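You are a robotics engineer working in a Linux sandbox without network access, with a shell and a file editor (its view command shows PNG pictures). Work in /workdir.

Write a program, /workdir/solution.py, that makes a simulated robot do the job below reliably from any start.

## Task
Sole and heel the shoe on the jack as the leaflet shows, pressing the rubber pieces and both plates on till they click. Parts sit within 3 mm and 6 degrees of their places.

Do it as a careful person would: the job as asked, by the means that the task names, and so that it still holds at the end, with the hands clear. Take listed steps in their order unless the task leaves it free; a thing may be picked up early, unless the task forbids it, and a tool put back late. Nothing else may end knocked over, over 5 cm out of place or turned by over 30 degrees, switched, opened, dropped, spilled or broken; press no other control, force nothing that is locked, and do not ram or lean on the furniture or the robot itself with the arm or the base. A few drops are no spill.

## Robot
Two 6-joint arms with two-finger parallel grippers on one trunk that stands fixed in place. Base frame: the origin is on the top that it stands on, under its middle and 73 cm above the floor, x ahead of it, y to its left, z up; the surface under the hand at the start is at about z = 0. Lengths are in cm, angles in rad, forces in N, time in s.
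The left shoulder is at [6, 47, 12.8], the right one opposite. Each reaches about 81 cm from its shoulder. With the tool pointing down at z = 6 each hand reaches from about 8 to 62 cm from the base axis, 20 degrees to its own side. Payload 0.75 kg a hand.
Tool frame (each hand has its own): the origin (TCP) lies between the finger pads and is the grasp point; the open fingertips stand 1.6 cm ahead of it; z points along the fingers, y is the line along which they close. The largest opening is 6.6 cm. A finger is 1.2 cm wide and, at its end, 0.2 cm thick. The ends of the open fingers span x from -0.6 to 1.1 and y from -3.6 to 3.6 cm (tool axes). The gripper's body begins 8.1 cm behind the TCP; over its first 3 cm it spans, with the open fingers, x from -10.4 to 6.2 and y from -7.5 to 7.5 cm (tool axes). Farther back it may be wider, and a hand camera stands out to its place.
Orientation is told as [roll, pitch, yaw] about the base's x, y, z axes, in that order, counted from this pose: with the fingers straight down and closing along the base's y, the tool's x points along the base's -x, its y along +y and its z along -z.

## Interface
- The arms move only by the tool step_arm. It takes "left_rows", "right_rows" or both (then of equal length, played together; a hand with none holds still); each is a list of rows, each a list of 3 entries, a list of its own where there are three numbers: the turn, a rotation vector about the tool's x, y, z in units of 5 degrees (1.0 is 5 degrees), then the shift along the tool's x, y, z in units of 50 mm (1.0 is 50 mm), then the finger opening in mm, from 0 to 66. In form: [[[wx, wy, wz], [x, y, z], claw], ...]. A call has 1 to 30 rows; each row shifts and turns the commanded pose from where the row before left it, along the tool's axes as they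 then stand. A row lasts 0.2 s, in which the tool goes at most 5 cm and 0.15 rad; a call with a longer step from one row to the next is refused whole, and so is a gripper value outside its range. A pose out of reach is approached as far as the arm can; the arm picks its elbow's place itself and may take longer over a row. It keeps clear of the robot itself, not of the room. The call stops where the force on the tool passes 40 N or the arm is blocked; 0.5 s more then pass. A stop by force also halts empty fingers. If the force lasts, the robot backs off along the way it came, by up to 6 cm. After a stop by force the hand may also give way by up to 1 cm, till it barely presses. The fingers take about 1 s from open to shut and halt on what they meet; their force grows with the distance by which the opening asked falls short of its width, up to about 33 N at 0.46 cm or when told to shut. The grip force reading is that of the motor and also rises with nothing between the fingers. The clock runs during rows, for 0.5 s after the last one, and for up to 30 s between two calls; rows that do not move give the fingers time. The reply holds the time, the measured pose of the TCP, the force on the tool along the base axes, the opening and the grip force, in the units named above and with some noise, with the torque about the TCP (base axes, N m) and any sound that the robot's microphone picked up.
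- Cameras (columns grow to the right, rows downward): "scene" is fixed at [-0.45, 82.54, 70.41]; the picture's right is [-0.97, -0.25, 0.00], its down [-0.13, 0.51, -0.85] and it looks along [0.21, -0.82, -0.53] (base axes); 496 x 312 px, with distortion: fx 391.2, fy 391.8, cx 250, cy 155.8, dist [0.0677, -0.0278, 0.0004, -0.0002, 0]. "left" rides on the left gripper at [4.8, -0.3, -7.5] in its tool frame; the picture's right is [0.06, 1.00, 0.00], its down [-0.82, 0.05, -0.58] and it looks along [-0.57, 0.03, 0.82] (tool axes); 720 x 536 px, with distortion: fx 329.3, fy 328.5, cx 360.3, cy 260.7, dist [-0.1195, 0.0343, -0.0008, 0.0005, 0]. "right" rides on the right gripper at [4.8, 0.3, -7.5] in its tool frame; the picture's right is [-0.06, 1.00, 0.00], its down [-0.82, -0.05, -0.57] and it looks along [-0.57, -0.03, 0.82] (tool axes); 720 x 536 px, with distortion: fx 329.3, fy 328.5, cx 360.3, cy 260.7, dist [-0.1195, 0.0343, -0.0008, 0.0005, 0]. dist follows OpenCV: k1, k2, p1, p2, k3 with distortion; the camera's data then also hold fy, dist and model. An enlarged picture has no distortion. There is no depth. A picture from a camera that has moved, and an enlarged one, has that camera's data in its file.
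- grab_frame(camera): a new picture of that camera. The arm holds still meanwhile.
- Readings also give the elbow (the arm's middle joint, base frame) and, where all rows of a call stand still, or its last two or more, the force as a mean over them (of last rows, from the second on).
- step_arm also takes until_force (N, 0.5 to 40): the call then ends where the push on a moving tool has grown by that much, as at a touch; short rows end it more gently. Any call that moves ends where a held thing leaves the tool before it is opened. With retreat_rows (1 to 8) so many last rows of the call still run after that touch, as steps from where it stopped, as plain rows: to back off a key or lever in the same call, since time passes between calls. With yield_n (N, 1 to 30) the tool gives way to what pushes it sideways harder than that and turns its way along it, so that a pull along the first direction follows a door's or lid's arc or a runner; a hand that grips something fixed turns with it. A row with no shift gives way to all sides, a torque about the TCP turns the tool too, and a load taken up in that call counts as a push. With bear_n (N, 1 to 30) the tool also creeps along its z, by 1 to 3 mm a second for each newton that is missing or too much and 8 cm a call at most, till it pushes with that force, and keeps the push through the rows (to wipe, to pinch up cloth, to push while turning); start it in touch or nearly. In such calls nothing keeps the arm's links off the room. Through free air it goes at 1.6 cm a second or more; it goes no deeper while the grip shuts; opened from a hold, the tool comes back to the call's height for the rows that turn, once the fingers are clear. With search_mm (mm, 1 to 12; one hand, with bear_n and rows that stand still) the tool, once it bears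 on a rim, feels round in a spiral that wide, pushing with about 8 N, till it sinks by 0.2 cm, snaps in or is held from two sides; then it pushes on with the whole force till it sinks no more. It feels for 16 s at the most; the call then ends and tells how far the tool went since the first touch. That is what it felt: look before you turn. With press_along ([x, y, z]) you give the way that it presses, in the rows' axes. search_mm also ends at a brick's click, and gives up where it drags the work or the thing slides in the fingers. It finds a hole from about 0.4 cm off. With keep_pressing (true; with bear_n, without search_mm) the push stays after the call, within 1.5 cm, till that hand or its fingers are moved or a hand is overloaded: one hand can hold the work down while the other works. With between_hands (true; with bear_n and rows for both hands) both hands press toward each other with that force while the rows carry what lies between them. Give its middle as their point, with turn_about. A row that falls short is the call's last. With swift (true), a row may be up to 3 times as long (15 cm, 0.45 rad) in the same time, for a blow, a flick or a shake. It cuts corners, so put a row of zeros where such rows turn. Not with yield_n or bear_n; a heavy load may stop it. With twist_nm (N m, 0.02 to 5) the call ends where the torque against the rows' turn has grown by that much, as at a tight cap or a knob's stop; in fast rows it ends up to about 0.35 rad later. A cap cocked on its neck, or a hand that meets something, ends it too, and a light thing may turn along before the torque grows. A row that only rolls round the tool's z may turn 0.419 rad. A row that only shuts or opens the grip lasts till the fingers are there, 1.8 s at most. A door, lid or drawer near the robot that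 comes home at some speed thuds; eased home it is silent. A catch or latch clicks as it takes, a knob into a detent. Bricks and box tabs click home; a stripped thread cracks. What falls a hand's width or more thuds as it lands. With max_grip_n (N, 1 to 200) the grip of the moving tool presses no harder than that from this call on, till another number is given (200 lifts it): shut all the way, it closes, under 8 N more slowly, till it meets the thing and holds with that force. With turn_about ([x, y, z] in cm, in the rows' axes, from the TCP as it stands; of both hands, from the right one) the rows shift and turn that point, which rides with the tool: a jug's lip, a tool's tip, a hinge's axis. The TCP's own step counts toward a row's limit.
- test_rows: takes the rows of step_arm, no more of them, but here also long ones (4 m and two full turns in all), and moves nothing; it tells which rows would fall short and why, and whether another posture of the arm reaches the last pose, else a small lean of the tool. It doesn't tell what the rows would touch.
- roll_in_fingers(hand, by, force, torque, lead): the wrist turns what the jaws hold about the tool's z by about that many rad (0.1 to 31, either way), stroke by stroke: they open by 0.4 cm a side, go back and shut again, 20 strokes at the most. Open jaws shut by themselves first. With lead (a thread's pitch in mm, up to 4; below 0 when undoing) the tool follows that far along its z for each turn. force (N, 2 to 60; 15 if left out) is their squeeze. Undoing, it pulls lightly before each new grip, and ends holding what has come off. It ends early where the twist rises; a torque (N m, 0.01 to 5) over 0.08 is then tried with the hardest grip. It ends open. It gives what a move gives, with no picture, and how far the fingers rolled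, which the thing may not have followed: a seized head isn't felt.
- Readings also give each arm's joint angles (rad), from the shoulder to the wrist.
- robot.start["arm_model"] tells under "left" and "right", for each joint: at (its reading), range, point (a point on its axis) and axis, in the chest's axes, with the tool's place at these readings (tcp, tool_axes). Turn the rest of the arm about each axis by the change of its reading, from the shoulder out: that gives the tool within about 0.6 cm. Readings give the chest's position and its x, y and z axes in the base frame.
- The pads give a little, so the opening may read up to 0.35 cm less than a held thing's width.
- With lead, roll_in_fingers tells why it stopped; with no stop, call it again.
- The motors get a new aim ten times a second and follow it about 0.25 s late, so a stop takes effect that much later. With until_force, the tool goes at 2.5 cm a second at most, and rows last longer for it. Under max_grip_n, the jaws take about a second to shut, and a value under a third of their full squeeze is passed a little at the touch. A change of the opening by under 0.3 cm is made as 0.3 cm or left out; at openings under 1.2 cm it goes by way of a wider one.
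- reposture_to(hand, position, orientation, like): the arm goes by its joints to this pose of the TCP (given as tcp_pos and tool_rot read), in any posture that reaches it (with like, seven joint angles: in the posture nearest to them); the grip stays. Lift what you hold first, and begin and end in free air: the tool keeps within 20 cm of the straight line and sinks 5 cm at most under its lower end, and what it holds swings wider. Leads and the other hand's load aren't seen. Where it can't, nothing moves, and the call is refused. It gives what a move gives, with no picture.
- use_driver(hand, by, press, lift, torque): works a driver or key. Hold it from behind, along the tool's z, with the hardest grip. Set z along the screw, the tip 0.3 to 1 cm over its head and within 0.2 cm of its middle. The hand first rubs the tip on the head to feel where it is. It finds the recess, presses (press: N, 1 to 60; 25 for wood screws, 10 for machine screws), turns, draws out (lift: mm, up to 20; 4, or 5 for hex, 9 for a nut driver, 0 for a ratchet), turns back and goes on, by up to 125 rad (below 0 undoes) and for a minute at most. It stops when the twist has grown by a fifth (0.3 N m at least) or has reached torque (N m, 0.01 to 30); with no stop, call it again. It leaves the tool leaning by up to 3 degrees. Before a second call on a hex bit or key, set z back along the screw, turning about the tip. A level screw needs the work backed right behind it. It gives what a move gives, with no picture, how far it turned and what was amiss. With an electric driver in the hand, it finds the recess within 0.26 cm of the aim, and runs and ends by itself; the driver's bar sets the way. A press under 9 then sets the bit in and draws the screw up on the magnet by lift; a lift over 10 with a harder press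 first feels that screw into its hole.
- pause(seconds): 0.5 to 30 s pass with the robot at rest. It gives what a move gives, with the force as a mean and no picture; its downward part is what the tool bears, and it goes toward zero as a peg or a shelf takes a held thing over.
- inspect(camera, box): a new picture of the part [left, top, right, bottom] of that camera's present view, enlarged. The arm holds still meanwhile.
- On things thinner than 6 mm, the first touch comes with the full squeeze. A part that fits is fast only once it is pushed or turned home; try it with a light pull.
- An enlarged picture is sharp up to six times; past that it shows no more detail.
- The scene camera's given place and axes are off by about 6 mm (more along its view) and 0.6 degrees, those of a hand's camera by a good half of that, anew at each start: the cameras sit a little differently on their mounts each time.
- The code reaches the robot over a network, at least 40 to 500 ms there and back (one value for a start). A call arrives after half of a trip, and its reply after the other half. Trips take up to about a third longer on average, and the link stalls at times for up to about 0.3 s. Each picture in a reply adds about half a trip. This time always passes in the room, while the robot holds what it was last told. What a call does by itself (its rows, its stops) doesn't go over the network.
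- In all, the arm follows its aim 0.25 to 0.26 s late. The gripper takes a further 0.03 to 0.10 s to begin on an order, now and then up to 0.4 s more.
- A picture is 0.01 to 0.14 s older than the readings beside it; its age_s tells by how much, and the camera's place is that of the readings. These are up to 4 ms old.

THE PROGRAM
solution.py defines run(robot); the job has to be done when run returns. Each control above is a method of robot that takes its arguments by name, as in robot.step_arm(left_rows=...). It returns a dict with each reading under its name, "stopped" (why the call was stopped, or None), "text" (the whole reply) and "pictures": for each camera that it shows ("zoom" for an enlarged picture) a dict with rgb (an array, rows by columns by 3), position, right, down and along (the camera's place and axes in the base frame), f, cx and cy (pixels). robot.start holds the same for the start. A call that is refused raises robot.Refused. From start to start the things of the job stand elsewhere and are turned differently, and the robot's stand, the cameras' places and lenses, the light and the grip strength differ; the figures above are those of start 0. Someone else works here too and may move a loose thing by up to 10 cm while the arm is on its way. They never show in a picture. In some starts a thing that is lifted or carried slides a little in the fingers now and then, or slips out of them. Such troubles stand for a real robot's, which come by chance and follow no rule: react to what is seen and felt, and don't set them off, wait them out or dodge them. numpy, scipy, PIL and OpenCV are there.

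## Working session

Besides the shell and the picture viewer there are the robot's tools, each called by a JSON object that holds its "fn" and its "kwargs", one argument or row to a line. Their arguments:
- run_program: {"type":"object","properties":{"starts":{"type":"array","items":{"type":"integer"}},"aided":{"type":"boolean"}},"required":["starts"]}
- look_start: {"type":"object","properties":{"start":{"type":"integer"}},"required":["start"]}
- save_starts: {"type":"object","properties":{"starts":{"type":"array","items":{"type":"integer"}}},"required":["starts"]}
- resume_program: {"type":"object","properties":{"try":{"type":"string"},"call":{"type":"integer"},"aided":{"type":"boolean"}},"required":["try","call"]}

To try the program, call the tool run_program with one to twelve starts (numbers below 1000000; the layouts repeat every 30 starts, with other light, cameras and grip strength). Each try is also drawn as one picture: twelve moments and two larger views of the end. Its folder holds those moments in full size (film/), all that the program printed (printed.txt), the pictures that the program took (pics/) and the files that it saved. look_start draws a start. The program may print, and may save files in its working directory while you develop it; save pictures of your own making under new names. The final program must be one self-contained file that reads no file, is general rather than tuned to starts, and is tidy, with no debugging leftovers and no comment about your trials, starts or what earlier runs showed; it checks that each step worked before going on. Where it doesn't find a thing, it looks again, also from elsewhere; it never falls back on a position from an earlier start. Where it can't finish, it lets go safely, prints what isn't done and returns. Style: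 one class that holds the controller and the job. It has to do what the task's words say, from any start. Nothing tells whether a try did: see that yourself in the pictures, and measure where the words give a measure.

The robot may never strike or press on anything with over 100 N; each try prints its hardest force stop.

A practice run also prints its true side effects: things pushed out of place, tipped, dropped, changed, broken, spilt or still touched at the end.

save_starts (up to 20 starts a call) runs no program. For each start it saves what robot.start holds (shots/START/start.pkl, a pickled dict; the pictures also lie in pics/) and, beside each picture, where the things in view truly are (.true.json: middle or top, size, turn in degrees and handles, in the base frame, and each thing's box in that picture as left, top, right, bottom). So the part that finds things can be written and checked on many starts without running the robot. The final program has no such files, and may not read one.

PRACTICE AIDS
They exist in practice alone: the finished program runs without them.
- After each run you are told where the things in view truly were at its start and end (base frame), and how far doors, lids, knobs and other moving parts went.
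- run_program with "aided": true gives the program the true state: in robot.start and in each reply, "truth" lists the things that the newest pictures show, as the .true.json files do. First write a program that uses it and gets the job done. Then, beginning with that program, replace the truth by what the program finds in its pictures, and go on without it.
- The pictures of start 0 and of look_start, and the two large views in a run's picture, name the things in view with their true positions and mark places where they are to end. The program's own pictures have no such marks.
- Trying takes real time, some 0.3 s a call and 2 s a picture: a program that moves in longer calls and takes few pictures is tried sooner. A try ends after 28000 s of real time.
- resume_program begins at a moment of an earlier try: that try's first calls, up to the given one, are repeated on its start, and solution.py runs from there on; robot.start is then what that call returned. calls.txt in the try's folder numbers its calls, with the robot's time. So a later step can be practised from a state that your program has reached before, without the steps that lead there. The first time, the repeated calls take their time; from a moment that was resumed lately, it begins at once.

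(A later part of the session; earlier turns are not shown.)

```bash
cd /workdir && cat src/d_control.py
```

```text
# ---------------------------------------------------------------------------- the robot at work

ERROR_SPREAD = np.r_[[0.035] * 6, [0.005] * 3, [0.08] * 3, [0.1] * 3]
SIGHTING_SPREAD = np.r_[[0.001] * 3, [0.025] * 3]
SWAY = 0.008
DETOUR = 1.2
ASIDES = [(0, 0), (0, 0), (0.16, 0), (-0.16, 0), (0, 0), (0, 0.16), (0, -0.16), (0, 0)]
TABLE = block(np.eye(4), (-60, -120, -50), (120, 120, 0))
SPOTS = [(18, 18), (40, 14), (42, 40), (22, 44), (26, -20), (26, -42),
         (30, 28), (40, -2), (13, 2), (13, -16), (36, -30), (32, 54), (10, 30), (48, 26)]


class Halt(Exception):
    """A move or a step could not be made."""


class Missing(Halt):
    """A thing is nowhere to be seen."""


class Cobbler:
    def __init__(self, robot):
        self.robot = robot
        self.arms = [self.new_arm("left", -1), self.new_arm("right", 1)]
        self.left, self.right = self.arms
        self.shoe = shift(25, 0, SEAT_HEIGHT)
        self.layers = [Record(part=SHOE, pose=SHOE.seat)]
        self.furniture = {"shoe": [block(np.eye(4), (15, -22, 0), (35, 25, 17))],
                          "leaflet": [block(np.eye(4), (46, -60, 0), (75, 12, 27))], "boards": [], "posts": []}
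        self.things = [Record(part=part, holds=holds_of(part, part.grips, part.bite), pose=None, last=None,
                              view=None, support=0.0, done=False) for part in LEAFLET_ORDER]
        self.sightings, self.hints, self.screens = [], [], []
        self.sounds = ""
        self.uncovered = False
        self.note(robot.start)

    def new_arm(self, name, side):
        start = self.robot.start
        given = inv(tcp_of(start, name)) @ camera_of(start["pictures"][name])
        return Record(name=name, side=side, lens=start["pictures"][name], given=given, mount=inv(TIPS) @ given,
                      errors=np.zeros(15), aim=None, sense=np.ones(6), trim=np.zeros((2, 6)),
                      opening=OPEN, held=None, table=None)

    # ------------------------------------------------------------------------ where the arms are

    def note(self, reply):
        for arm in self.arms:
            arm.q = np.delete(reply[arm.name + "_joint angles"], 2)
            arm.read = tcp_of(reply, arm.name)
            arm.gap = reply[arm.name + "_opening"]
            arm.force = np.array(reply[arm.name + "_wrist_force"])
        self.sounds += reply["text"]
        return reply

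    @staticmethod
    def corrected(side, q, errors, read=None):
        """The tool's pose with the errors of joints, hand and foot put right."""
        tcp = forward(side, q + errors[:6])
        if read is not None:
            tcp = tcp @ inv(forward(side, q)) @ read
        return shift(*errors[12:]) @ tcp @ TIPS @ shift(*errors[9:12]) @ turn(*errors[6:9])

    def tool(self, arm):
        return self.corrected(arm.side, arm.q, arm.errors, arm.read)

    def joints_for(self, arm, tool):
        errors = arm.errors
        tcp = shift(*-errors[12:]) @ tool @ inv(TIPS @ shift(*errors[9:12]) @ turn(*errors[6:9]))
        return inverse(arm.side, tcp) - errors[:6]

    def calibrate(self):
        """Find the arms' errors and the shoe's place from all sightings of the shoe."""
        def misses(values):
            shoe = shift(*values[30:33]) @ turn(z=values[33])
            errors = dict(zip((-1, 1), values[:30].reshape(2, 15)))
            return np.concatenate([
                twist_between(self.corrected(s.side, s.q, errors[s.side], s.read) @ s.shoe, shoe, shoe[:3, 3])
                for s in self.sightings])

        trust = block_diag(*(inv(sighting.doubt) for sighting in self.sightings))
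        values = np.r_[self.left.errors, self.right.errors, self.shoe[:3, 3], turn_of(self.shoe)[2]]
        usual = np.r_[np.zeros(30), values[30:32], SEAT_HEIGHT, values[33]]
        prior = np.diag(1 / np.r_[ERROR_SPREAD, ERROR_SPREAD, 10, 10, 0.15, 1] ** 2)
        for _ in range(2):
            miss = misses(values)
            rows = np.array([(misses(values + 1e-3 * step) - miss) / 1e-3 for step in np.eye(34)]).T
            values += np.linalg.solve(rows.T @ trust @ rows + prior, prior @ (usual - values) - rows.T @ trust @ miss)
        self.shoe = shift(*values[30:33]) @ turn(z=values[33])
        self.left.errors, self.right.errors = values[:30].reshape(2, 15)
        self.say("calibrate", np.abs(misses(values).reshape(-1, 6)).max(axis=0))

    # ------------------------------------------------------------------------ keeping clear

    def blocks(self, arm, but=None):
        """Everything that this arm must keep off, but for one thing."""
        other = self.other(arm)
        upper, fore, tcp = links(other.side, other.q + other.errors[:6])
        found = [TABLE, block(upper, (-4, -5, 0), (7, 5, 33)), block(fore, (-4, -5, 0), (4, 5, 33)),
                 block(tcp, (-12, -8, -23), (7, 8, 2))]
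        return found + self.standing(but)

    def standing(self, but=None):
        """What stands and lies on the table."""
        found = [block(np.eye(4), (-20, -5.5, 0), (5.5, 5.5, 80))]
        for side in (-1, 1):
            foot = shift(*shoulder(side)[:2])
            found += [block(foot, (-20, -9.5, 0), (9.5, 9.5, 2)), block(foot, (-6, -6, 0), (6, 6, 16))]
        for more in self.furniture.values():
            found += more
        for thing in self.things:
            if thing.pose is not None and thing is not but:
                found += blocks_of(thing.part, thing.pose)
        return found

    def other(self, arm):
        return self.left if arm is self.right else self.right

    def clearance(self, arm, q, blocks, opening=None, held=None, slack=0.0):
        """The least distance between the arm, with what it holds, and these blocks or itself.

        The fingers and the held part may come nearer than the rest by slack.
        """
        upper, fore, _ = links(arm.side, q + arm.errors[:6])
        points = [BODY_BALLS[:, :3], both_fingers(FINGER_POINTS, arm.gap if opening is None else opening)]
        if held is not None:
            points.append(carry(held.pose, held.part.rim[::6]))
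        points = carry(self.corrected(arm.side, q, arm.errors), np.vstack(points))
        room = gaps(blocks + [block(upper, (-2.5, -3.5, 0), (2.5, 3.5, 30))], points) + slack
        room[:len(BODY_BALLS)] -= BODY_BALLS[:, 3] + slack
        limbs = gaps(blocks, np.vstack([carry(upper, ARM_BALLS[0]), carry(fore, ARM_BALLS[1])])) - ARM_RADIUS
        return min(room.min(), limbs.min())

    def way_out(self, arm, q, blocks):
        """Nothing where the hand can rise freely from these joint angles, else a point beside them where it can."""
        tool = self.corrected(arm.side, q, arm.errors)

        def room(x, y):
            moves = [shift(x * k, y * k, 0.5) for k in (0.5, 1)] + [shift(x, y, z) for z in (4, 8, 12)]
            way = np.clip(self.joints_for(arm, moves @ tool), LOWEST, HIGHEST)
            return min([2.0] + [self.clearance(arm, via, blocks, held=arm.held) for via in way]) - 0.05 * np.hypot(x, y)

        if tool[2, 3] > SEAT_HEIGHT - 3 or room(0, 0) > 0.5:
            return []
        asides = [(reach * np.cos(way), reach * np.sin(way)) for reach in (0, 4, 8) for way in np.arange(8) * np.pi / 4]
        return [self.joints_for(arm, shift(*max(asides, key=lambda aside: room(*aside)), 0.5) @ tool)]

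    def route(self, arm, goal):
        """A short way to these joint angles, over raised points where need be."""
        blocks = self.blocks(arm)
        places = [self.corrected(arm.side, q, arm.errors)[:3, 3] for q in (arm.q, goal)]
        rooms = [self.clearance(arm, q, blocks, held=arm.held) for q in (arm.q, goal)]

        def raised(q, height):
            tool = self.corrected(arm.side, q, arm.errors)
            inward = unit((shoulder(arm.side) - tool[:3, 3]) * [1, 1, 0]) * (norm(tool[:3, 3] - shoulder(arm.side)) > 45)
            via = self.joints_for(arm, shift(*0.3 * max(height - 4, 0) * inward + [0, 0, height]) @ tool)
            via[[3, 5]] = np.where(np.abs(via - q) > 2, q, via)[[3, 5]]
            return np.clip(via, LOWEST, HIGHEST)

        def length(way):
            return sum(norm((b - a) * [40, 40, 25, 15, 20, 15]) for a, b in zip(way, way[1:]))

        def shortfall(way, limit):
            worst = 0.0
            for a, b in zip(way, way[1:]):
                for q in np.linspace(a, b, int(length([a, b]) / 2.5) + 2)[1:]:
                    place = self.corrected(arm.side, q, arm.errors)[:3, 3]
                    need = min([2.5] + [room - 0.3 + 0.2 * norm(place - end) for room, end in zip(rooms, places)])
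                    worst = max(worst, need - self.clearance(arm, q, blocks, held=arm.held))
                    if worst >= limit:
                        return worst
            return worst

        def climbs(q):
            foot = [q] + self.way_out(arm, q, blocks)
            return [[q]] + [foot + [raised(foot[-1], height)] for height in (3, 7, 13, 20, 27)]

        middle = (arm.q + goal) / 2
        overhead = np.r_[middle[0], -0.45, 1.45, 0, 1.7, middle[5]]
        ways = [up + over + down[::-1] for up, down, over in itertools.product(climbs(arm.q), climbs(goal), ([], [overhead]))]
        best, least = None, 2.0
        for way in sorted(ways, key=length):
            missing = shortfall(way, least)
            if missing < least:
                best, least = way, missing
            if least == 0:
                break
        self.say("      route", len(best or []), "%.2f" % least)
        if best is None:
            raise Halt(f"the {arm.name} arm has no free way")
        return best[1:]

    # ------------------------------------------------------------------------ moving

    def send(self, arm, rows, **options):
        """Play rows of (step, opening); false if they are stopped, after which the command is unknown."""
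        rows = [[(turn_of(step) / np.radians(5)).tolist(), (step[:3, 3] / 5).tolist(), float(10 * opening)]
                for step, opening in rows]
        for first in range(0, len(rows), 30):
            try:
                stopped = self.note(self.robot.step_arm(**{arm.name + "_rows": rows[first:first + 30]}, **options))["stopped"]
            except self.robot.Refused as refusal:
                stopped = str(refusal)
            if stopped:
                arm.aim = None
            if arm.held is not None and ("left the tool" in str(stopped) or arm.gap < max(arm.held.gap - 0.8, 0.1)):
                raise Halt(f"the {self.lose(arm).part.name} has slipped out")
            if stopped:
                return False
        return True

    def lose(self, arm):
        """The held thing is out of the fingers, somewhere under where it was."""
        held, arm.held = arm.held, None
        held.thing.last = self.tool(arm) @ held.pose
        return held.thing

    def follow(self, arm, path, pace=4.0, sway=0.0, rest=0, learn=True):
        """Go through joint angles, with each joint commanded as far ahead as its friction needs.

        A slight sway about the tool's axis carries small moves through the dead band of the arm's own
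        control. What a joint still trails by is learnt for the next move, unless the hand may be in touch.
        """
        known = arm.aim is not None
        q, aim, poses = arm.q, arm.aim if known else arm.q, []
        for goal in path:
            arm.sense = np.where(np.abs(goal - q) > [0.0008, 0.002, 0.002, 0.0008, 0.0008, 0.0008], np.sign(goal - q), arm.sense)
            q, start = goal, aim
            aim = goal + lead(arm.side, goal, arm.sense) + np.where(arm.sense > 0, *arm.trim)
            for count in itertools.count(max(1, int(np.abs(aim - start).max() / 0.3))):
                leg = [forward(arm.side, between) for between in np.linspace(start, aim, count + 1)]
                steps = [inv(a) @ b for a, b in zip(leg, leg[1:])]
                if all(norm(step[:3, 3]) <= pace and norm(turn_of(step)) <= 0.125 for step in steps):
                    break
            poses += leg[1:] if poses else leg
        poses += poses[-1:] * rest
        for k in range(1, len(poses) - 1):
            poses[k] = poses[k] @ turn(z=sway * (-1) ** (len(poses) - k + 1))
        arm.aim = aim if known else None
        if not self.send(arm, [(inv(a) @ b, arm.opening) for a, b in zip(poses, poses[1:])]):
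            return False
        if known and learn:
            branch = np.array([arm.sense > 0, arm.sense < 0]) | [True, False, False, True, True, True]
            arm.trim = np.clip(arm.trim + 0.7 * branch * (q - arm.q), -0.015, 0.015)
        return True

    def take_command(self, arm):
        """Give the arm a known command where it stands, in free air."""
        aim = arm.q + lead(arm.side, arm.q, arm.sense)
        tcp = forward(arm.side, aim)
        try:
            self.note(self.robot.reposture_to(
                hand=arm.name, position=tcp[:3, 3].tolist(), like=np.insert(aim, 2, 0.0).tolist(),
                orientation=Rotation.from_matrix((tcp @ DOWN)[:3, :3]).as_euler("xyz").tolist()))
            arm.aim, arm.trim = aim, np.zeros((2, 6))
        except self.robot.Refused:
            arm.aim = None

    def travel(self, arm, goal):
        if arm.aim is None:
            self.take_command(arm)
        if not self.follow(arm, self.route(arm, goal), rest=1):
            raise Halt(f"the {arm.name} arm was stopped on its way")

    def park(self, arm):
        rest = np.r_[0.0, -0.45, 1.6, 0.0, 1.85, arm.q[5]]
        if np.abs(rest - arm.q).max() > 0.15:
            self.travel(arm, rest)

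    def glide(self, arm, goal, pace=1.0, **options):
        """Move the tool along a straight line."""
        start = self.tool(arm)
        way = twist_between(start, goal, start[:3, 3])
        offset = arm.q - self.joints_for(arm, start)
        count = int(norm(way[3:]) / 1.5 + norm(way[:3]) / 0.15) + 1
        path = [self.joints_for(arm, twisted(start, way * (k + 1) / count, start[:3, 3])) + offset for k in range(count)]
        if np.abs(np.diff([arm.q] + path, axis=0)).max() > 0.8:
            raise Halt(f"the {arm.name} wrist is at its limit")
        return self.follow(arm, path, pace, **options)

    def settle(self, arm, goal, pivot, tolerance, tries=8):
        """Correct the tool in small steps until its miss about pivot is within tolerance (a twist)."""
        for attempt in range(tries + 1):
            miss = twist_between(self.tool(arm), goal, pivot) / tolerance
            self.say("      settle", miss * tolerance, arm.sense)
            if np.abs(miss).max() < 1 or attempt == tries:
                return np.abs(miss).max()
            here = self.corrected(arm.side, arm.q, arm.errors)
            rows = np.array([twist_between(here, self.corrected(arm.side, arm.q + 1e-3 * step, arm.errors), pivot)
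                             for step in np.eye(6)]).T * 1e3 / np.array(tolerance)[:, None]
            rows, wanted = np.vstack([rows, np.diag([90, 90, 40, 25, 25, 15])]), np.r_[miss, np.zeros(6)]
            for kept in ([1, 2], [1], []):
                # The shoulder and the elbow have much play, so they are reversed only where nothing else helps.
                onward = np.isin(np.arange(6), kept) * arm.sense
                step = lsq_linear(rows, wanted, (np.where(onward > 0, 0, -1), np.where(onward < 0, 0, 1))).x
                if np.abs(miss - rows[:6] @ step).max() < 0.8:
                    break
            if not self.follow(arm, [arm.q + step], sway=SWAY, rest=2):
                raise Halt(f"the {arm.name} hand met something")

    def lower(self, arm, goal, insist=False):
        """Go gently down to a pose, or as far as the way is free; gives how far short the tool stays."""
        trim = arm.trim
        for _ in range(1 + insist):
            before = self.tool(arm)[2, 3] - goal[2, 3]
            self.glide(arm, goal, max(0.3, before / 6), sway=SWAY, rest=1, learn=False)
            short = self.tool(arm)[2, 3] - goal[2, 3]
            self.say("      lower", twist_between(self.tool(arm), goal, goal[:3, 3]), arm.force)
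            if not 0.1 < short < 0.35:
                break
            arm.trim = trim + [[0, 0.003, 0, 0, 0, 0], [0] * 6]
        arm.trim = trim
        return short

    def relax(self, arm):
        """Command the hand to where it is, so that it no longer pushes."""
        self.follow(arm, [arm.q], learn=False)

    def grip(self, arm, opening, **options):
        arm.opening = float(np.clip(opening, 0, OPEN))
        if abs(arm.opening - arm.gap) > 0.1 or options:
            self.send(arm, [(np.eye(4), arm.opening)], **options)

    # ------------------------------------------------------------------------ looking

    def photo(self, arm, around=None, bare=False):
        """A picture by the hand's camera, enlarged to some points if they are given."""
        height, width = arm.lens["rgb"].shape[:2]
        box = [0, 0, width, height]
        if around is not None:
            local = carry(inv(self.tool(arm) @ arm.mount), around)
            ray = np.clip(local[:, :2] / np.maximum(local[:, 2:], 0.5), -1.3, 1.3)
            square = np.square(ray).sum(axis=1, keepdims=True)
            ray *= 1 + arm.lens["dist"][0] * square + arm.lens["dist"][1] * square**2
            place = np.clip(ray * arm.lens["f"] + [arm.lens["cx"], arm.lens["cy"]], 0, box[2:])
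            half = np.array(box[2:]) / 2 * np.clip(((np.ptp(place, axis=0) + 40) / box[2:]).max(), 0.25, 1.0)
            middle = np.clip((place.min(axis=0) + place.max(axis=0)) / 2, half, box[2:] - half)
            box = [int(round(value)) for value in np.r_[middle - half, middle + half]]
        picture = self.robot.inspect(camera=arm.name, box=box)["pictures"]["zoom"]
        read = camera_of(picture) @ inv(arm.given)
        tool = self.corrected(arm.side, arm.q, arm.errors, read)
        view = Record(arm=arm, q=arm.q, read=read, tool=tool, pose=tool @ arm.mount, f=picture["f"],
                      centre=np.array([picture["cx"], picture["cy"]]), faint=2.0, table=arm.table,
                      shade=0.2 if around is None else 1.0,
                      image=cv2.GaussianBlur(picture["rgb"].astype(np.float32), (0, 0), 0.7),
                      hidden=np.zeros(picture["rgb"].shape[:2], np.uint8))
        if not bare:
            self.hide_fingers(view)
        return view

    def imagine(self, arm, tool):
        """What the camera would have in sight with the tool at this pose."""
        view = Record(arm=arm, tool=tool, pose=tool @ arm.mount, f=0.9 * arm.lens["f"],
                      centre=np.array([arm.lens["cx"], arm.lens["cy"]]),
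                      hidden=np.zeros(arm.lens["rgb"].shape[:2], np.uint8))
        self.hide_fingers(view)
        if arm.held is not None:
            hide_part(view, arm.held.part, tool @ arm.held.pose)
        return view

    @staticmethod
    def hide_fingers(view):
        for hull in both_fingers(FINGER_HULL, view.arm.gap).reshape(2, -1, 3):
            corners = project(view, carry(view.tool, hull)).astype(np.float32)
            hide(view, cv2.convexHull(corners)[:, 0], 3 + view.f / 120)
        height, width = view.hidden.shape
        cv2.rectangle(view.hidden, (0, 0), (width - 1, height - 1), 255, 8)

    def vantage(self, arm, target, distance, headings=None, aslant=0.0):
        """Joint angles from which the camera sees a point, nearly from above and without much travel."""
        blocks = self.blocks(arm)
        ray = arm.mount[:3, :3] @ unit(np.array([0, -0.35, 1]))
        options = []
        for yaw in np.arange(12) * np.pi / 6 if headings is None else headings:
            for pitch, roll in itertools.product(np.arange(-0.75, 0.8, 0.25), (0, -0.3, 0.3, -0.6, 0.6)):
                tool = turn(z=yaw) @ turn(y=pitch) @ turn(x=roll) @ DOWN
                sight = tool[:3, :3] @ ray
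                tool[:3, 3] = target - distance * sight - tool[:3, :3] @ arm.mount[:3, 3]
                q = self.joints_for(arm, tool)
                if in_range(q, 0.05):
                    options.append((3 * (np.arccos(-sight[2]) - aslant) ** 2 + 0.08 * norm(q - arm.q), q, sight))
        for _, q, sight in sorted(options, key=lambda option: option[0]):
            line = target - np.outer(np.arange(4, distance, 1.5), sight)
            if self.clearance(arm, q, blocks) > 2.0 and gaps(blocks, line).min() > 0.5:
                return q
        return None

    def mount_camera(self, arm):
        """Measure how the camera sits on the hand, by the fingers in its picture."""
        view = self.photo(arm, bare=True)
        fingers = find_fingers(view, view.tool, arm.gap)
        if fingers.support > 0.6:
            arm.mount = inv(fingers.pose) @ view.pose
            view.pose = view.tool @ arm.mount
        self.hide_fingers(view)
        return view, fingers.support > 0.6

    def seek_shoe(self, view, half, yaws):
        """Search a picture for the bare shoe, and calibrate the arms with it; false if it is not there."""
        guesses = [pose for height in (0, -1.5, 1.5)
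                   for pose in sweep(view, SHOE, [shift(z=height) @ self.shoe @ SHOE.seat], half, yaws, 2)]
        spread = [0.06] * 3 + [2.0] * 3
        fits = [fit(view, SHOE, guess, spread, 1.2) for guess in guesses]
        best = fit(view, SHOE, max(fits, key=lambda result: result.support * result.seen).pose, spread, 0.5)
        if best.support < 0.6 or best.seen < 0.4:
            return False
        shoe = best.pose @ inv(SHOE.seat)
        doubt = inv(best.information / 4 + np.diag([100, 100, 100, 0.1, 0.1, 0.1])) + np.diag(SIGHTING_SPREAD**2)
        self.sightings.append(Record(side=view.arm.side, q=view.q, read=view.read, shoe=inv(view.tool) @ shoe, doubt=doubt))
        if len(self.sightings) == 1:
            self.shoe = upright(shoe)
        self.calibrate()
        return True

    def find_shoe(self):
        for arm in self.arms:
            self.grip(arm, OPEN)
            self.park(arm)
        for arm, y in ((self.right, 0), (self.left, 6), (self.right, -10), (self.left, 15)):
            q = self.vantage(arm, np.array([25.0, y, 17.5]), 28, (0, np.pi), 0.2)
            if q is not None:
                self.travel(arm, q)
                view, _ = self.mount_camera(arm)
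                self.shoe = shift(25, y, SEAT_HEIGHT)
                if self.seek_shoe(view, (14, 18), np.arange(0, 2 * np.pi, np.pi / 40)):
                    return
                self.park(arm)
        raise Halt("the shoe was not found")

    def learn_arms(self):
        """Let each arm look at the shoe from all round."""
        for arm in self.arms[::-1]:
            self.park(self.other(arm))
            mounted, before = False, len(self.sightings)
            for k in (0, 1, 2, 3, 0.5, 2.5):
                if k % 1 and len(self.sightings) >= before + 3:
                    break
                self.furniture["shoe"] = self.shoe_blocks()
                target = carry(self.shoe, (-5 * np.cos(k * np.pi / 2), 0, 1.5))
                heading = turn_of(self.shoe)[2] + k * np.pi / 2
                q = self.vantage(arm, target, 21, (heading - 0.2, heading, heading + 0.2))
                if q is None:
                    continue
                self.travel(arm, q)
                view, mounted = (self.photo(arm), True) if mounted else self.mount_camera(arm)
                if mounted:
                    self.seek_shoe(view, (4, 4), np.arange(-0.16, 0.17, 0.04))
            if len(self.sightings) < before + 2:
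                raise Halt(f"the {arm.name} hand could not see the shoe")
        self.furniture["shoe"] = self.shoe_blocks()

    def shoe_blocks(self):
        found = [block(self.shoe, (-12.6, -4.7, -SEAT_HEIGHT), (12.6, 4.7, 1.5 - SEAT_HEIGHT)),
                 block(self.shoe, (-11, -3, -SEAT_HEIGHT), (11, 3, -3))] + blocks_of(SHOE, self.shoe @ SHOE.seat, 7.5)
        for pins, top in ((HEEL_PINS, HEEL_PIN_TOP), (TOE_PINS, TOE_PIN_TOP)):
            found.append(block(self.shoe, (*np.min(pins, axis=0) - PIN_RADIUS, 0), (*np.max(pins, axis=0) + PIN_RADIUS, top)))
        return found
```

```bash
cd /workdir && cat src/e_job.py; sed -n 1,280p src/e_job2.py
```

```text
    # ------------------------------------------------------------------------ finding the things

    def go_look(self, arm, target, distance, headings=None, aslant=0.0):
        """Bring a hand's camera to look at a point; false if it cannot get there."""
        self.park(self.other(arm))
        q = self.vantage(arm, np.array(target, float), distance, headings, aslant)
        if q is not None:
            self.grip(arm, OPEN)
            self.travel(arm, q)
        return q is not None

    def find_leaflet(self):
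        stands = [shift(x, -22) @ turn(z=yaw) for x in np.arange(45, 69, 3) for yaw in np.arange(-2.0, -1.1, 0.14)]
        for y in (-26, -12, -38):
            if self.go_look(self.right, (46, y, 9), 42, (0.0,), 0.8):
                view = self.photo(self.right)
                guesses = sweep(view, LEAFLET, [stand @ LEAFLET_FACE for stand in stands], (26, 0.5), (0.0,), 5)
                best = max((fit(view, LEAFLET, guess, [0.01, 0.01, 0.1, 2.5, 2.5, 0.3], 1.5) for guess in guesses),
                           key=lambda result: result.support * min(result.seen, 0.6))
                self.say("leaflet", best.support, best.seen, (best.pose @ inv(LEAFLET_FACE))[:3, 3], np.degrees(turn_of(best.pose @ inv(LEAFLET_FACE))))
                if best.support > 0.55 and best.seen > 0.3:
                    self.furniture["leaflet"] = [block(best.pose, (-21.5, -14.5, -10), (21.5, 14.5, 0.5))]
                    self.screens.append(carry(best.pose, LEAFLET.rim))
                    return

    def table_view(self, arm, around=None):
        """A picture in which the shoe, its jack and the leaflet are blanked out."""
        view = self.photo(arm, around)
        top = carry(self.shoe @ SHOE.seat, SHOE.rim[::4])
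        for screen in self.screens + [np.vstack([top, top * [1, 1, 0] + [0, 0, 1.5]])]:
            if carry(inv(view.pose), screen)[:, 2].min() > 1:
                hide(view, cv2.convexHull(project(view, screen).astype(np.float32))[:, 0], 3)
        return view

    def survey(self, spots):
        """Look down at some places of the table, and keep what may be parts as hints."""
        views = []
        for spot in spots:
            for arm in self.arms if spot[1] > 0 else self.arms[::-1]:
                if self.go_look(arm, (*spot, 1.0), 34, (0.0, np.pi)):
                    views.append((spot, self.table_view(arm)))
                    break
        grid = np.array([(x, y, 0.0) for x in range(8, 50, 2) for y in range(-56, 58, 2)])
        for arm in self.arms:
            tones = [tone(pixels_at(view.image, project(view, grid))[in_sight(view, grid), 0])
                     for _, view in views if view.arm is arm]
            if arm.table is None and tones:
                arm.table = np.median(np.vstack(tones), axis=0)
        kinds = {thing.part.name: thing.part for thing in self.things if not thing.done}
        for spot, view in views:
            view.table = view.arm.table
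            for part in kinds.values():
                self.hints += [Record(part=part, pose=result.pose, merit=result.merit)
                               for result in search(view, part, [shift(*spot, 1.2)], (22, 22)) if result.merit > 0.35]
        self.assign()
        return views

    def assign(self):
        """Give each thing that is missing the best hint that no other thing accounts for."""
        def accounts_for(thing, hint):
            inner = carry(hint.pose, hint.part.inner)
            if thing.part.name == hint.part.name and hint.part is not OUTSOLE:
                return norm(thing.pose[:2, 3] - hint.pose[:2, 3]) < 2.5 or under(thing.part, thing.pose, inner).mean() > 0.3
            return under(thing.part, thing.pose, inner, 0.3).mean() > 0.7 and (hint.merit < 0.7 or hint.part.colour is thing.part.colour)

        for hint in sorted(self.hints, key=lambda hint: -hint.merit - 0.3 * (hint.part is OUTSOLE)):
            known = [thing for thing in self.things if thing.pose is not None]
            wanted = [thing for thing in self.things if thing.pose is None and thing.part.name == hint.part.name]
            if wanted and not any(accounts_for(thing, hint) for thing in known):
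                wanted[0].pose, wanted[0].view = hint.pose, None
                self.say("assign", hint.part.name, "%.2f" % hint.merit, hint.pose[:3, 3], "%.0f" % np.degrees(slant(hint.pose)))

    def find_boards(self, views):
        """The boards that the parts lie on, with their posts, are things to keep clear of."""
        results = [result for spot, view in views for result in search(view, BOARD, [shift(*spot)], (22, 22))]
        boards = []
        for result in sorted(results, key=lambda result: -result.merit):
            if result.merit > 0.45 and all(norm(result.pose[:3, 3] - board[:3, 3]) > 17.5 for board in boards):
                boards.append(shift(z=-result.pose[2, 3]) @ upright(result.pose))
                self.say("board", result.merit, result.pose[:3, 3])
        self.furniture["boards"] = [block(board, (-14, -9, 0), (14, 9, BOARD.thick)) for board in boards[:2]]
        for board in boards[:2]:
            ways = [board, board @ turn(z=np.pi)]
            fits = [[fit(view, POSTS, way, [0.01, 0.01, 0.03, 0.3, 0.3, 0.2], 0.5) for _, view in views] for way in ways]
            merits = [sum(one.support * one.seen for one in way) / (0.3 + sum(one.seen for one in way)) for way in fits]
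            self.say("posts", merits)
            if max(merits) > 0.3:
                self.furniture["posts"] += [block(ways[np.argmax(merits)], (a, b, 0), (c, d, top))
                                            for a, b, c, d, top in SOLE_POSTS]

    def forget(self, thing):
        """A thing is not, or no longer, where it was thought to be."""
        self.hints = [hint for hint in self.hints if hint.part.name != thing.part.name
                      or norm(hint.pose[:2, 3] - thing.pose[:2, 3]) > 2.5]
        thing.last, thing.pose, thing.view = thing.pose, None, None

    def look_at(self, target, distance, aslant=0.0):
        """Bring the camera of whichever hand gets there to look at a point; gives that arm, or None."""
        for arm in self.arms if target[1] > 0 else self.arms[::-1]:
            if self.go_look(arm, target, distance, None, aslant):
                return arm
        return None

    def seek_on_shoe(self, thing):
        """Look whether a thing that was lost over the shoe lies on it."""
        part, seat = thing.part, self.shoe @ self.seat_of(thing.part)
        arm = self.look_at(seat[:3, 3], 14 + part.size, 0.25)
        if arm is not None:
            view = self.photo(arm, carry(seat, part.rim + 5 * unit(part.rim * [1, 1, 0])))
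            guesses = [(seat, 1.5), (shift(z=1.0) @ seat, 5.0), (shift(*thing.last[:2, 3] - seat[:2, 3], 2.2) @ seat, 5.0)]
            best = max((recognise(view, part, guess, half) for guess, half in guesses), key=lambda result: result.merit)
            self.say("on shoe", view.n, "merit %.2f colour %.2f" % (best.merit, best.colour), (inv(seat) @ best.pose)[:3, 3])
            if best.merit > 0.55 and best.colour > 0.25 and best.pose[2, 3] > seat[2, 3] - 2:
                absorb(thing, view, best)

    def seek(self, thing):
        """Look for a thing until there is a hint of it: first about where it last was, then all over."""
        if thing.pose is not None:
            return
        spots = SPOTS[6:] + SPOTS[:6]
        if thing.last is not None:
            x, y, z = thing.last[:3, 3]
            if z > SEAT_HEIGHT - 2 and gaps(self.furniture["shoe"], np.array([[x, y, SEAT_HEIGHT]]))[0] < 4:
                self.seek_on_shoe(thing)
                x, y, _ = carry(self.shoe, carry(inv(self.shoe), (x, y, 0)) * [1, 0, 0])
                near = [carry(shift(x, y) @ turn(z=turn_of(self.shoe)[2]), (0, side, 0))[:2] for side in (12, -11)]
            else:
                near = [(x, y)]
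            spots = near + sorted(spots, key=lambda spot: norm(np.subtract(spot, (x, y))))
        for spot in spots:
            if thing.pose is not None:
                return
            self.survey([spot])
        if thing.pose is None:
            raise Missing(f"the {thing.part.name} was not found")

    def examine(self, arm, thing, half):
        """Measure a loose thing from where the hand is; false if it is not seen there."""
        part = thing.part
        around = carry(thing.pose, part.rim + half * unit(part.rim * [1, 1, 0]))
        view = self.photo(arm, around) if thing.pose[2, 3] > SEAT_HEIGHT - 3 else self.table_view(arm, around)
        result = recognise(view, part, thing.pose, half)
        self.say("examine", view.n, part.name, "merit %.2f sup %.2f seen %.2f" % (result.merit, result.support, result.seen), result.pose[:3, 3], "slant %.1f" % np.degrees(slant(result.pose)))
        if result.merit > 0.45:
            absorb(thing, view, result)
            thing.support = result.support
        return result.merit > 0.45

    # ------------------------------------------------------------------------ planning how to hold a thing

    def seat_of(self, part):
        """A part's place in the shoe frame; one with pegs follows the layer that has the holes for them."""
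        if not part.pegs:
            return part.seat
        base, _ = footing(self.layers, part)
        return base.pose @ inv(base.part.seat) @ part.seat

    def efforts(self, holds, pose, blocks=None, among=True, inertia=0.0):
        """What each hold of a part at this pose costs each arm; infinite where it cannot be had.

        Given blocks, the room for the hand counts too, and only the holds marked in among are looked at.
        inertia is the cost of moving the joints there.
        """
        tools = pose @ holds.tool
        costs = []
        for arm in self.arms:
            q, above = self.joints_for(arm, tools), self.joints_for(arm, shift(z=3) @ tools)
            possible = in_range(q, 0.08) & in_range(above, 0.06) & (tools[:, 2, 2] < -0.55)
            costs.append(np.where(possible, strain(above) + inertia * norm(above - arm.q, axis=1), np.inf))
        costs = np.where(among, costs, np.inf)
        for side, k in np.argwhere(np.isfinite(costs)) if blocks else ():
            arm, opening = self.arms[side], min(holds.width[k] + 1.0, OPEN)
            sunk = max(-gaps([TABLE] + self.furniture["boards"], tools[None, k, :3, 3])[0], 0)
            room = min(self.clearance(arm, self.joints_for(arm, tool), blocks, opening, slack=0.8)
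                       for tool in (shift(z=0.45 + sunk) @ tools[k], tools[k] @ shift(z=-4)))
            costs[side, k] += 2 * max(1.2 - room, 0) if room > 0.85 else np.inf
        return costs

    def waysides(self, thing, blocks):
        """Places to put a thing down: its pose when let go, its pose at rest, and whether it is dragged there.

        A thing that lies on its side or face is let go at such a slant that it falls the right way up.
        """
        part = thing.part
        body = np.vstack([part.rim[::4], part.inner])
        hindrance = min(gaps(blocks, carry(shift(z=0.6) @ thing.pose, body)).min(), 0.0)
        for distance, way in itertools.product((2.5, 5), np.arange(8) * np.pi / 4):
            pose = shift(distance * np.cos(way), distance * np.sin(way)) @ thing.pose
            if part is OUTSOLE and gaps(blocks, carry(shift(z=0.6) @ pose, body)).min() >= hindrance:
                yield pose, pose, True
        slants = [np.eye(4)]
        if min(slant(thing.pose @ twin) for twin in part.twins) > 1.1:
            slants = [turn(*sign * np.array(axis)) for axis in ((0.95, 0), (1.3, 0), (0, 1.3)) for sign in (1, -1)]
        lowered = [shift(z=part.pegs - carry(lie, part.rim)[:, 2].min()) @ lie for lie in [part.lies[0]] + [
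            lean @ part.lies[0] for lean in slants]]
        others = [entry for entry in blocks if entry is not TABLE]
        for x, y, yaw in itertools.product(range(13, 48, 4), range(-40, 41, 4), np.arange(12) * np.pi / 6):
            place = shift(x, y) @ turn(z=yaw)
            points = carry(place @ lowered[0], body)
            if points[:, 0].min() > 7 and gaps(others, points).min() > 1.2 + 2 * (len(slants) > 1):
                for lie, twin in itertools.product(lowered[1:], part.twins[:2]):
                    yield place @ lie @ twin, place @ lowered[0], False

    def plan(self, thing, aside=False):
        """The best arm and hold to bring a thing to its seat, or else to a place on the way; None if there is none.

        With aside, the thing is only to be got out of the way.
        """
        part, holds = thing.part, thing.holds
        blocks = [TABLE] + self.standing(thing)
        start = holds.cost + self.efforts(holds, thing.pose, blocks, holds.up @ thing.pose[2, :3] > 0.55, 0.04)
        if np.isinf(start).all():
            return None
        seats = [self.seat_of(part) @ twin for twin in part.twins]
        ends = np.array([self.efforts(holds, self.shoe @ seat, blocks, holds.firm & (holds.up @ seat[2, :3] > 0.9))
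                         for seat in seats])

        def choice(costs, **more):
            side, k = np.unravel_index(costs.argmin(), costs.shape)
            return Record(arm=self.arms[side], tool=holds.tool[k], width=holds.width[k], up=holds.up[k], cost=costs.min(), **more)

        best = min((choice(start + end, seat=seat) for seat, end in zip(seats, ends)), key=lambda plan: plan.cost)
        best.cost = np.inf if aside else best.cost
        onward = holds.cost + ends.min(axis=0)

        def by_way_of(release, rest, dragged, blocks=None):
            first = start + self.efforts(holds, release, blocks, np.isfinite(start) & (holds.firm | dragged))
            second = onward + self.efforts(holds, rest, blocks, np.isfinite(onward) & (holds.up @ rest[2, :3] > 0.55))
            return choice(0.5 * first + second.min() + DETOUR + 0.005 * norm(rest[:3, 3] - thing.pose[:3, 3]),
                          seat=None, goal=release, dragged=dragged)

        if best.cost > DETOUR + 0.3:
            ways = [way for way in self.waysides(thing, blocks) if not aside or norm(way[1][:3, 3] - thing.pose[:3, 3]) > 12]
            for least, k in sorted((by_way_of(*way).cost, k) for k, way in enumerate(ways))[:150]:
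                if least > best.cost - 0.1:
                    break
                best = min(best, by_way_of(*ways[k], blocks), key=lambda plan: plan.cost)
        return best if np.isfinite(best.cost) else None

    # ------------------------------------------------------------------------ taking a thing

    def approach(self, thing, aside):
        """Hover over a thing and measure it from two sides; gives the plan to take it, or None."""
        plan = self.plan(thing, aside)
        if plan is None:
            arm = self.look_at(thing.pose[:3, 3], 14 + thing.part.size, 0.3)
            if arm is not None and self.examine(arm, thing, 2.5):
                plan = self.plan(thing, aside)
            elif not self.neighbours(thing):
                self.forget(thing)
                raise Halt(f"the {thing.part.name} is not where it was")
        for _ in range(3):
            if plan is None:
                break
            arm, before = plan.arm, thing.pose @ plan.tool
            self.say("plan", thing.part.name, arm.name, "cost %.2f" % plan.cost, "tilt %.0f" % np.degrees(np.arccos(-(plan.up @ plan.tool[:3, 2]))), plan.tool[:3, 3], "w %.2f" % plan.width, "" if plan.seat is not None else ("via", plan.goal[:3, 3], plan.dragged))
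            self.park(self.other(arm))
            arm.opening = OPEN
            blocks, seen = self.blocks(arm), 0
            for side in (2.2, -2.2):
                for share, back in ((1, 5), (1, 8), (0, 5), (0, 8)):
                    q = self.joints_for(arm, before @ shift(0, side * share, -back))
                    if in_range(q) and self.clearance(arm, q, blocks, OPEN) > 1.0:
                        self.travel(arm, q)
                        seen += self.examine(arm, thing, 1.0 if seen else 2.5)
                        break
            if not seen:
                self.forget(thing)
                raise Halt(f"the {thing.part.name} is not where it was")
            plan = self.plan(thing, aside)
            if plan is not None and plan.arm is arm and norm(turn_of(inv(before) @ thing.pose @ plan.tool)) < 0.6:
                break
        return plan

    def neighbours(self, thing):
        """The loose things that lie on or against this one, the nearest first."""
        rim = carry(thing.pose, thing.part.rim[::3])
        shares = [(under(other.part, other.pose, rim, 1.0).mean(), other) for other in self.things
                  if other is not thing and other.pose is not None and not other.done]
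        return [other for share, other in sorted(shares, key=lambda entry: -entry[0]) if share > 0.1]

    def pick(self, thing, plan):
        arm, part = plan.arm, thing.part

        def over(height):
            return thing.pose @ shift(*height * plan.up) @ plan.tool

        arm.opening = min(plan.width + 1.0, OPEN)
        self.travel(arm, self.joints_for(arm, over(part.thick + 1.0)))
        before = thing.pose
        if not self.examine(arm, thing, 1.0) or departure(part, thing.pose, before) > 1.5:
            raise Halt(f"the {part.name} has moved")
        thing.pose = min((thing.pose @ twin for twin in part.twins), key=lambda pose: norm(pose - before))
        pivot = over(0)[:3, 3]
        self.settle(arm, over(part.thick + 0.4), pivot, [0.015] * 3 + [0.08, 0.08, 0.3])
        short = self.lower(arm, over(0), True)
        if short < -0.12:
            self.settle(arm, over(0), pivot, [0.03] * 3 + [0.12, 0.12, 0.07], 3)
        tool = self.tool(arm)
        self.say("at part", twist_between(tool, over(0), pivot), arm.force)
        if short < part.thick - part.bite:
            self.grip(arm, 0.0)
        self.say("gripped", arm.gap, plan.width, twist_between(self.tool(arm), tool, pivot), arm.force)
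        if arm.opening > 0 or not max(plan.width - 0.85, 0.1) < arm.gap < plan.width + 0.35:
            thing.view = None
            raise Halt(f"the fingers missed the {part.name}")
        # The closing fingers centre the part and set its sides along their pads.
        pinch = inv(tool) @ thing.pose @ plan.tool
        pinch = shift(pinch[0, 3], 0, pinch[2, 3]) @ turn(y=turn_of(pinch)[1])
        arm.held = Record(thing=thing, part=part, pose=pinch @ inv(plan.tool), width=plan.width, gap=arm.gap,
                          origin=self.tool(arm))
        self.forget(thing)
        lift = 1.0 if plan.seat is None and plan.dragged else 3.3
        self.glide(arm, shift(*lift * unit(thing.last[:3, :3] @ plan.up + [0, 0, 1])) @ self.tool(arm))

    def put_down(self, arm, tool, dragged=False):
        """Set the held thing on the table, with the tool at this pose."""
        if dragged:
            self.glide(arm, shift(z=1.0) @ tool)
        else:
            self.travel(arm, self.joints_for(arm, shift(z=2.5) @ tool))
        self.lower(arm, shift(z=0.1) @ tool)

    def let_go(self, arm):
        opening = arm.held.width + 0.55
        thing = self.lose(arm)
        thing.pose = thing.last
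        self.grip(arm, opening)
        self.glide(arm, shift(z=1.5) @ self.tool(arm), 1.5)
        arm.opening = OPEN
        self.glide(arm, shift(z=2.5) @ self.tool(arm), 2.0)

    # ------------------------------------------------------------------------ setting it on the shoe

    def check_hold(self, view):
        """Measure how the held part sits in the fingers, where it may have slid or drooped."""
        arm, held = view.arm, view.arm.held
        own = Record(**{**vars(view), "pose": arm.mount})
        shape = squeezed(held.part, min((arm.gap + 0.09) / held.width, 1.0)) if held.part.soft else held.part
        best = judge(own, shape, held.pose, [0.008, 0.08, 0.03, 0.15, 0.03, 0.04], 0.15)
        if best.support < 0.78:
            spread = [0.02, 0.2, 0.05, 0.5, 0.05, 0.15]
            moves = [turn(y=droop) for droop in (0.12, 0.3, 0.5, 0.7)] + [shift(x=slide) for slide in (0.3, 0.8)]
            fits = [judge(own, shape, move @ held.pose, spread, 0.5) for move in [np.eye(4), *moves, *map(inv, moves)]]
            other = polish(own, shape, max(fits, key=lambda result: result.merit), spread)
            best = other if other.support > best.support + 0.05 else best
        self.say("hold", view.n, "sup %.2f seen %.2f" % (best.support, best.seen), twist_between(held.pose, best.pose, np.zeros(3)))
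        if best.support < 0.5:
            raise Halt(f"the {held.part.name} cannot be made out in the fingers")
        held.pose = best.pose

    def check_shoe(self, view, part, leeway):
        """Measure the shoe by the layer that a part is to rest on; false if too little of that is seen.

        The layer has play on the pins, so where those are in sight they tell how it lies on them.
        """
        base, model = footing(self.layers, part)
        result = fit(view, model, upright(self.shoe) @ base.pose, [0.002, 0.002, 0.05 * leeway] + [leeway] * 3, 0.1 + 0.6 * leeway)
        self.say("shoe", view.n, "sup %.2f seen %.2f" % (result.support, result.seen), twist_between(self.shoe @ base.pose, result.pose, carry(self.shoe, part.seat[:3, 3])))
        if result.support < 0.55 or result.seen < 0.15:
            return False
        shoe = result.pose @ inv(base.pose)
        if base.part is not SHOE and not part.pegs:
            middle = part.places.mean(axis=0)
            guess = shift(*carry(shoe, middle) - carry(self.shoe, middle)) @ self.shoe
            pins = fit(view, pins_for(part), guess, [0.0005] * 3 + [0.05, 0.05, 0.005], 0.15)
            self.say("   pins", "sup %.2f seen %.2f" % (pins.support, pins.seen), twist_between(shoe, pins.pose, carry(shoe, middle)))
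            if pins.support > 0.6 and pins.seen > 0.7:
                shoe, base.pose = pins.pose, inv(pins.pose) @ result.pose
        self.shoe = shoe
```

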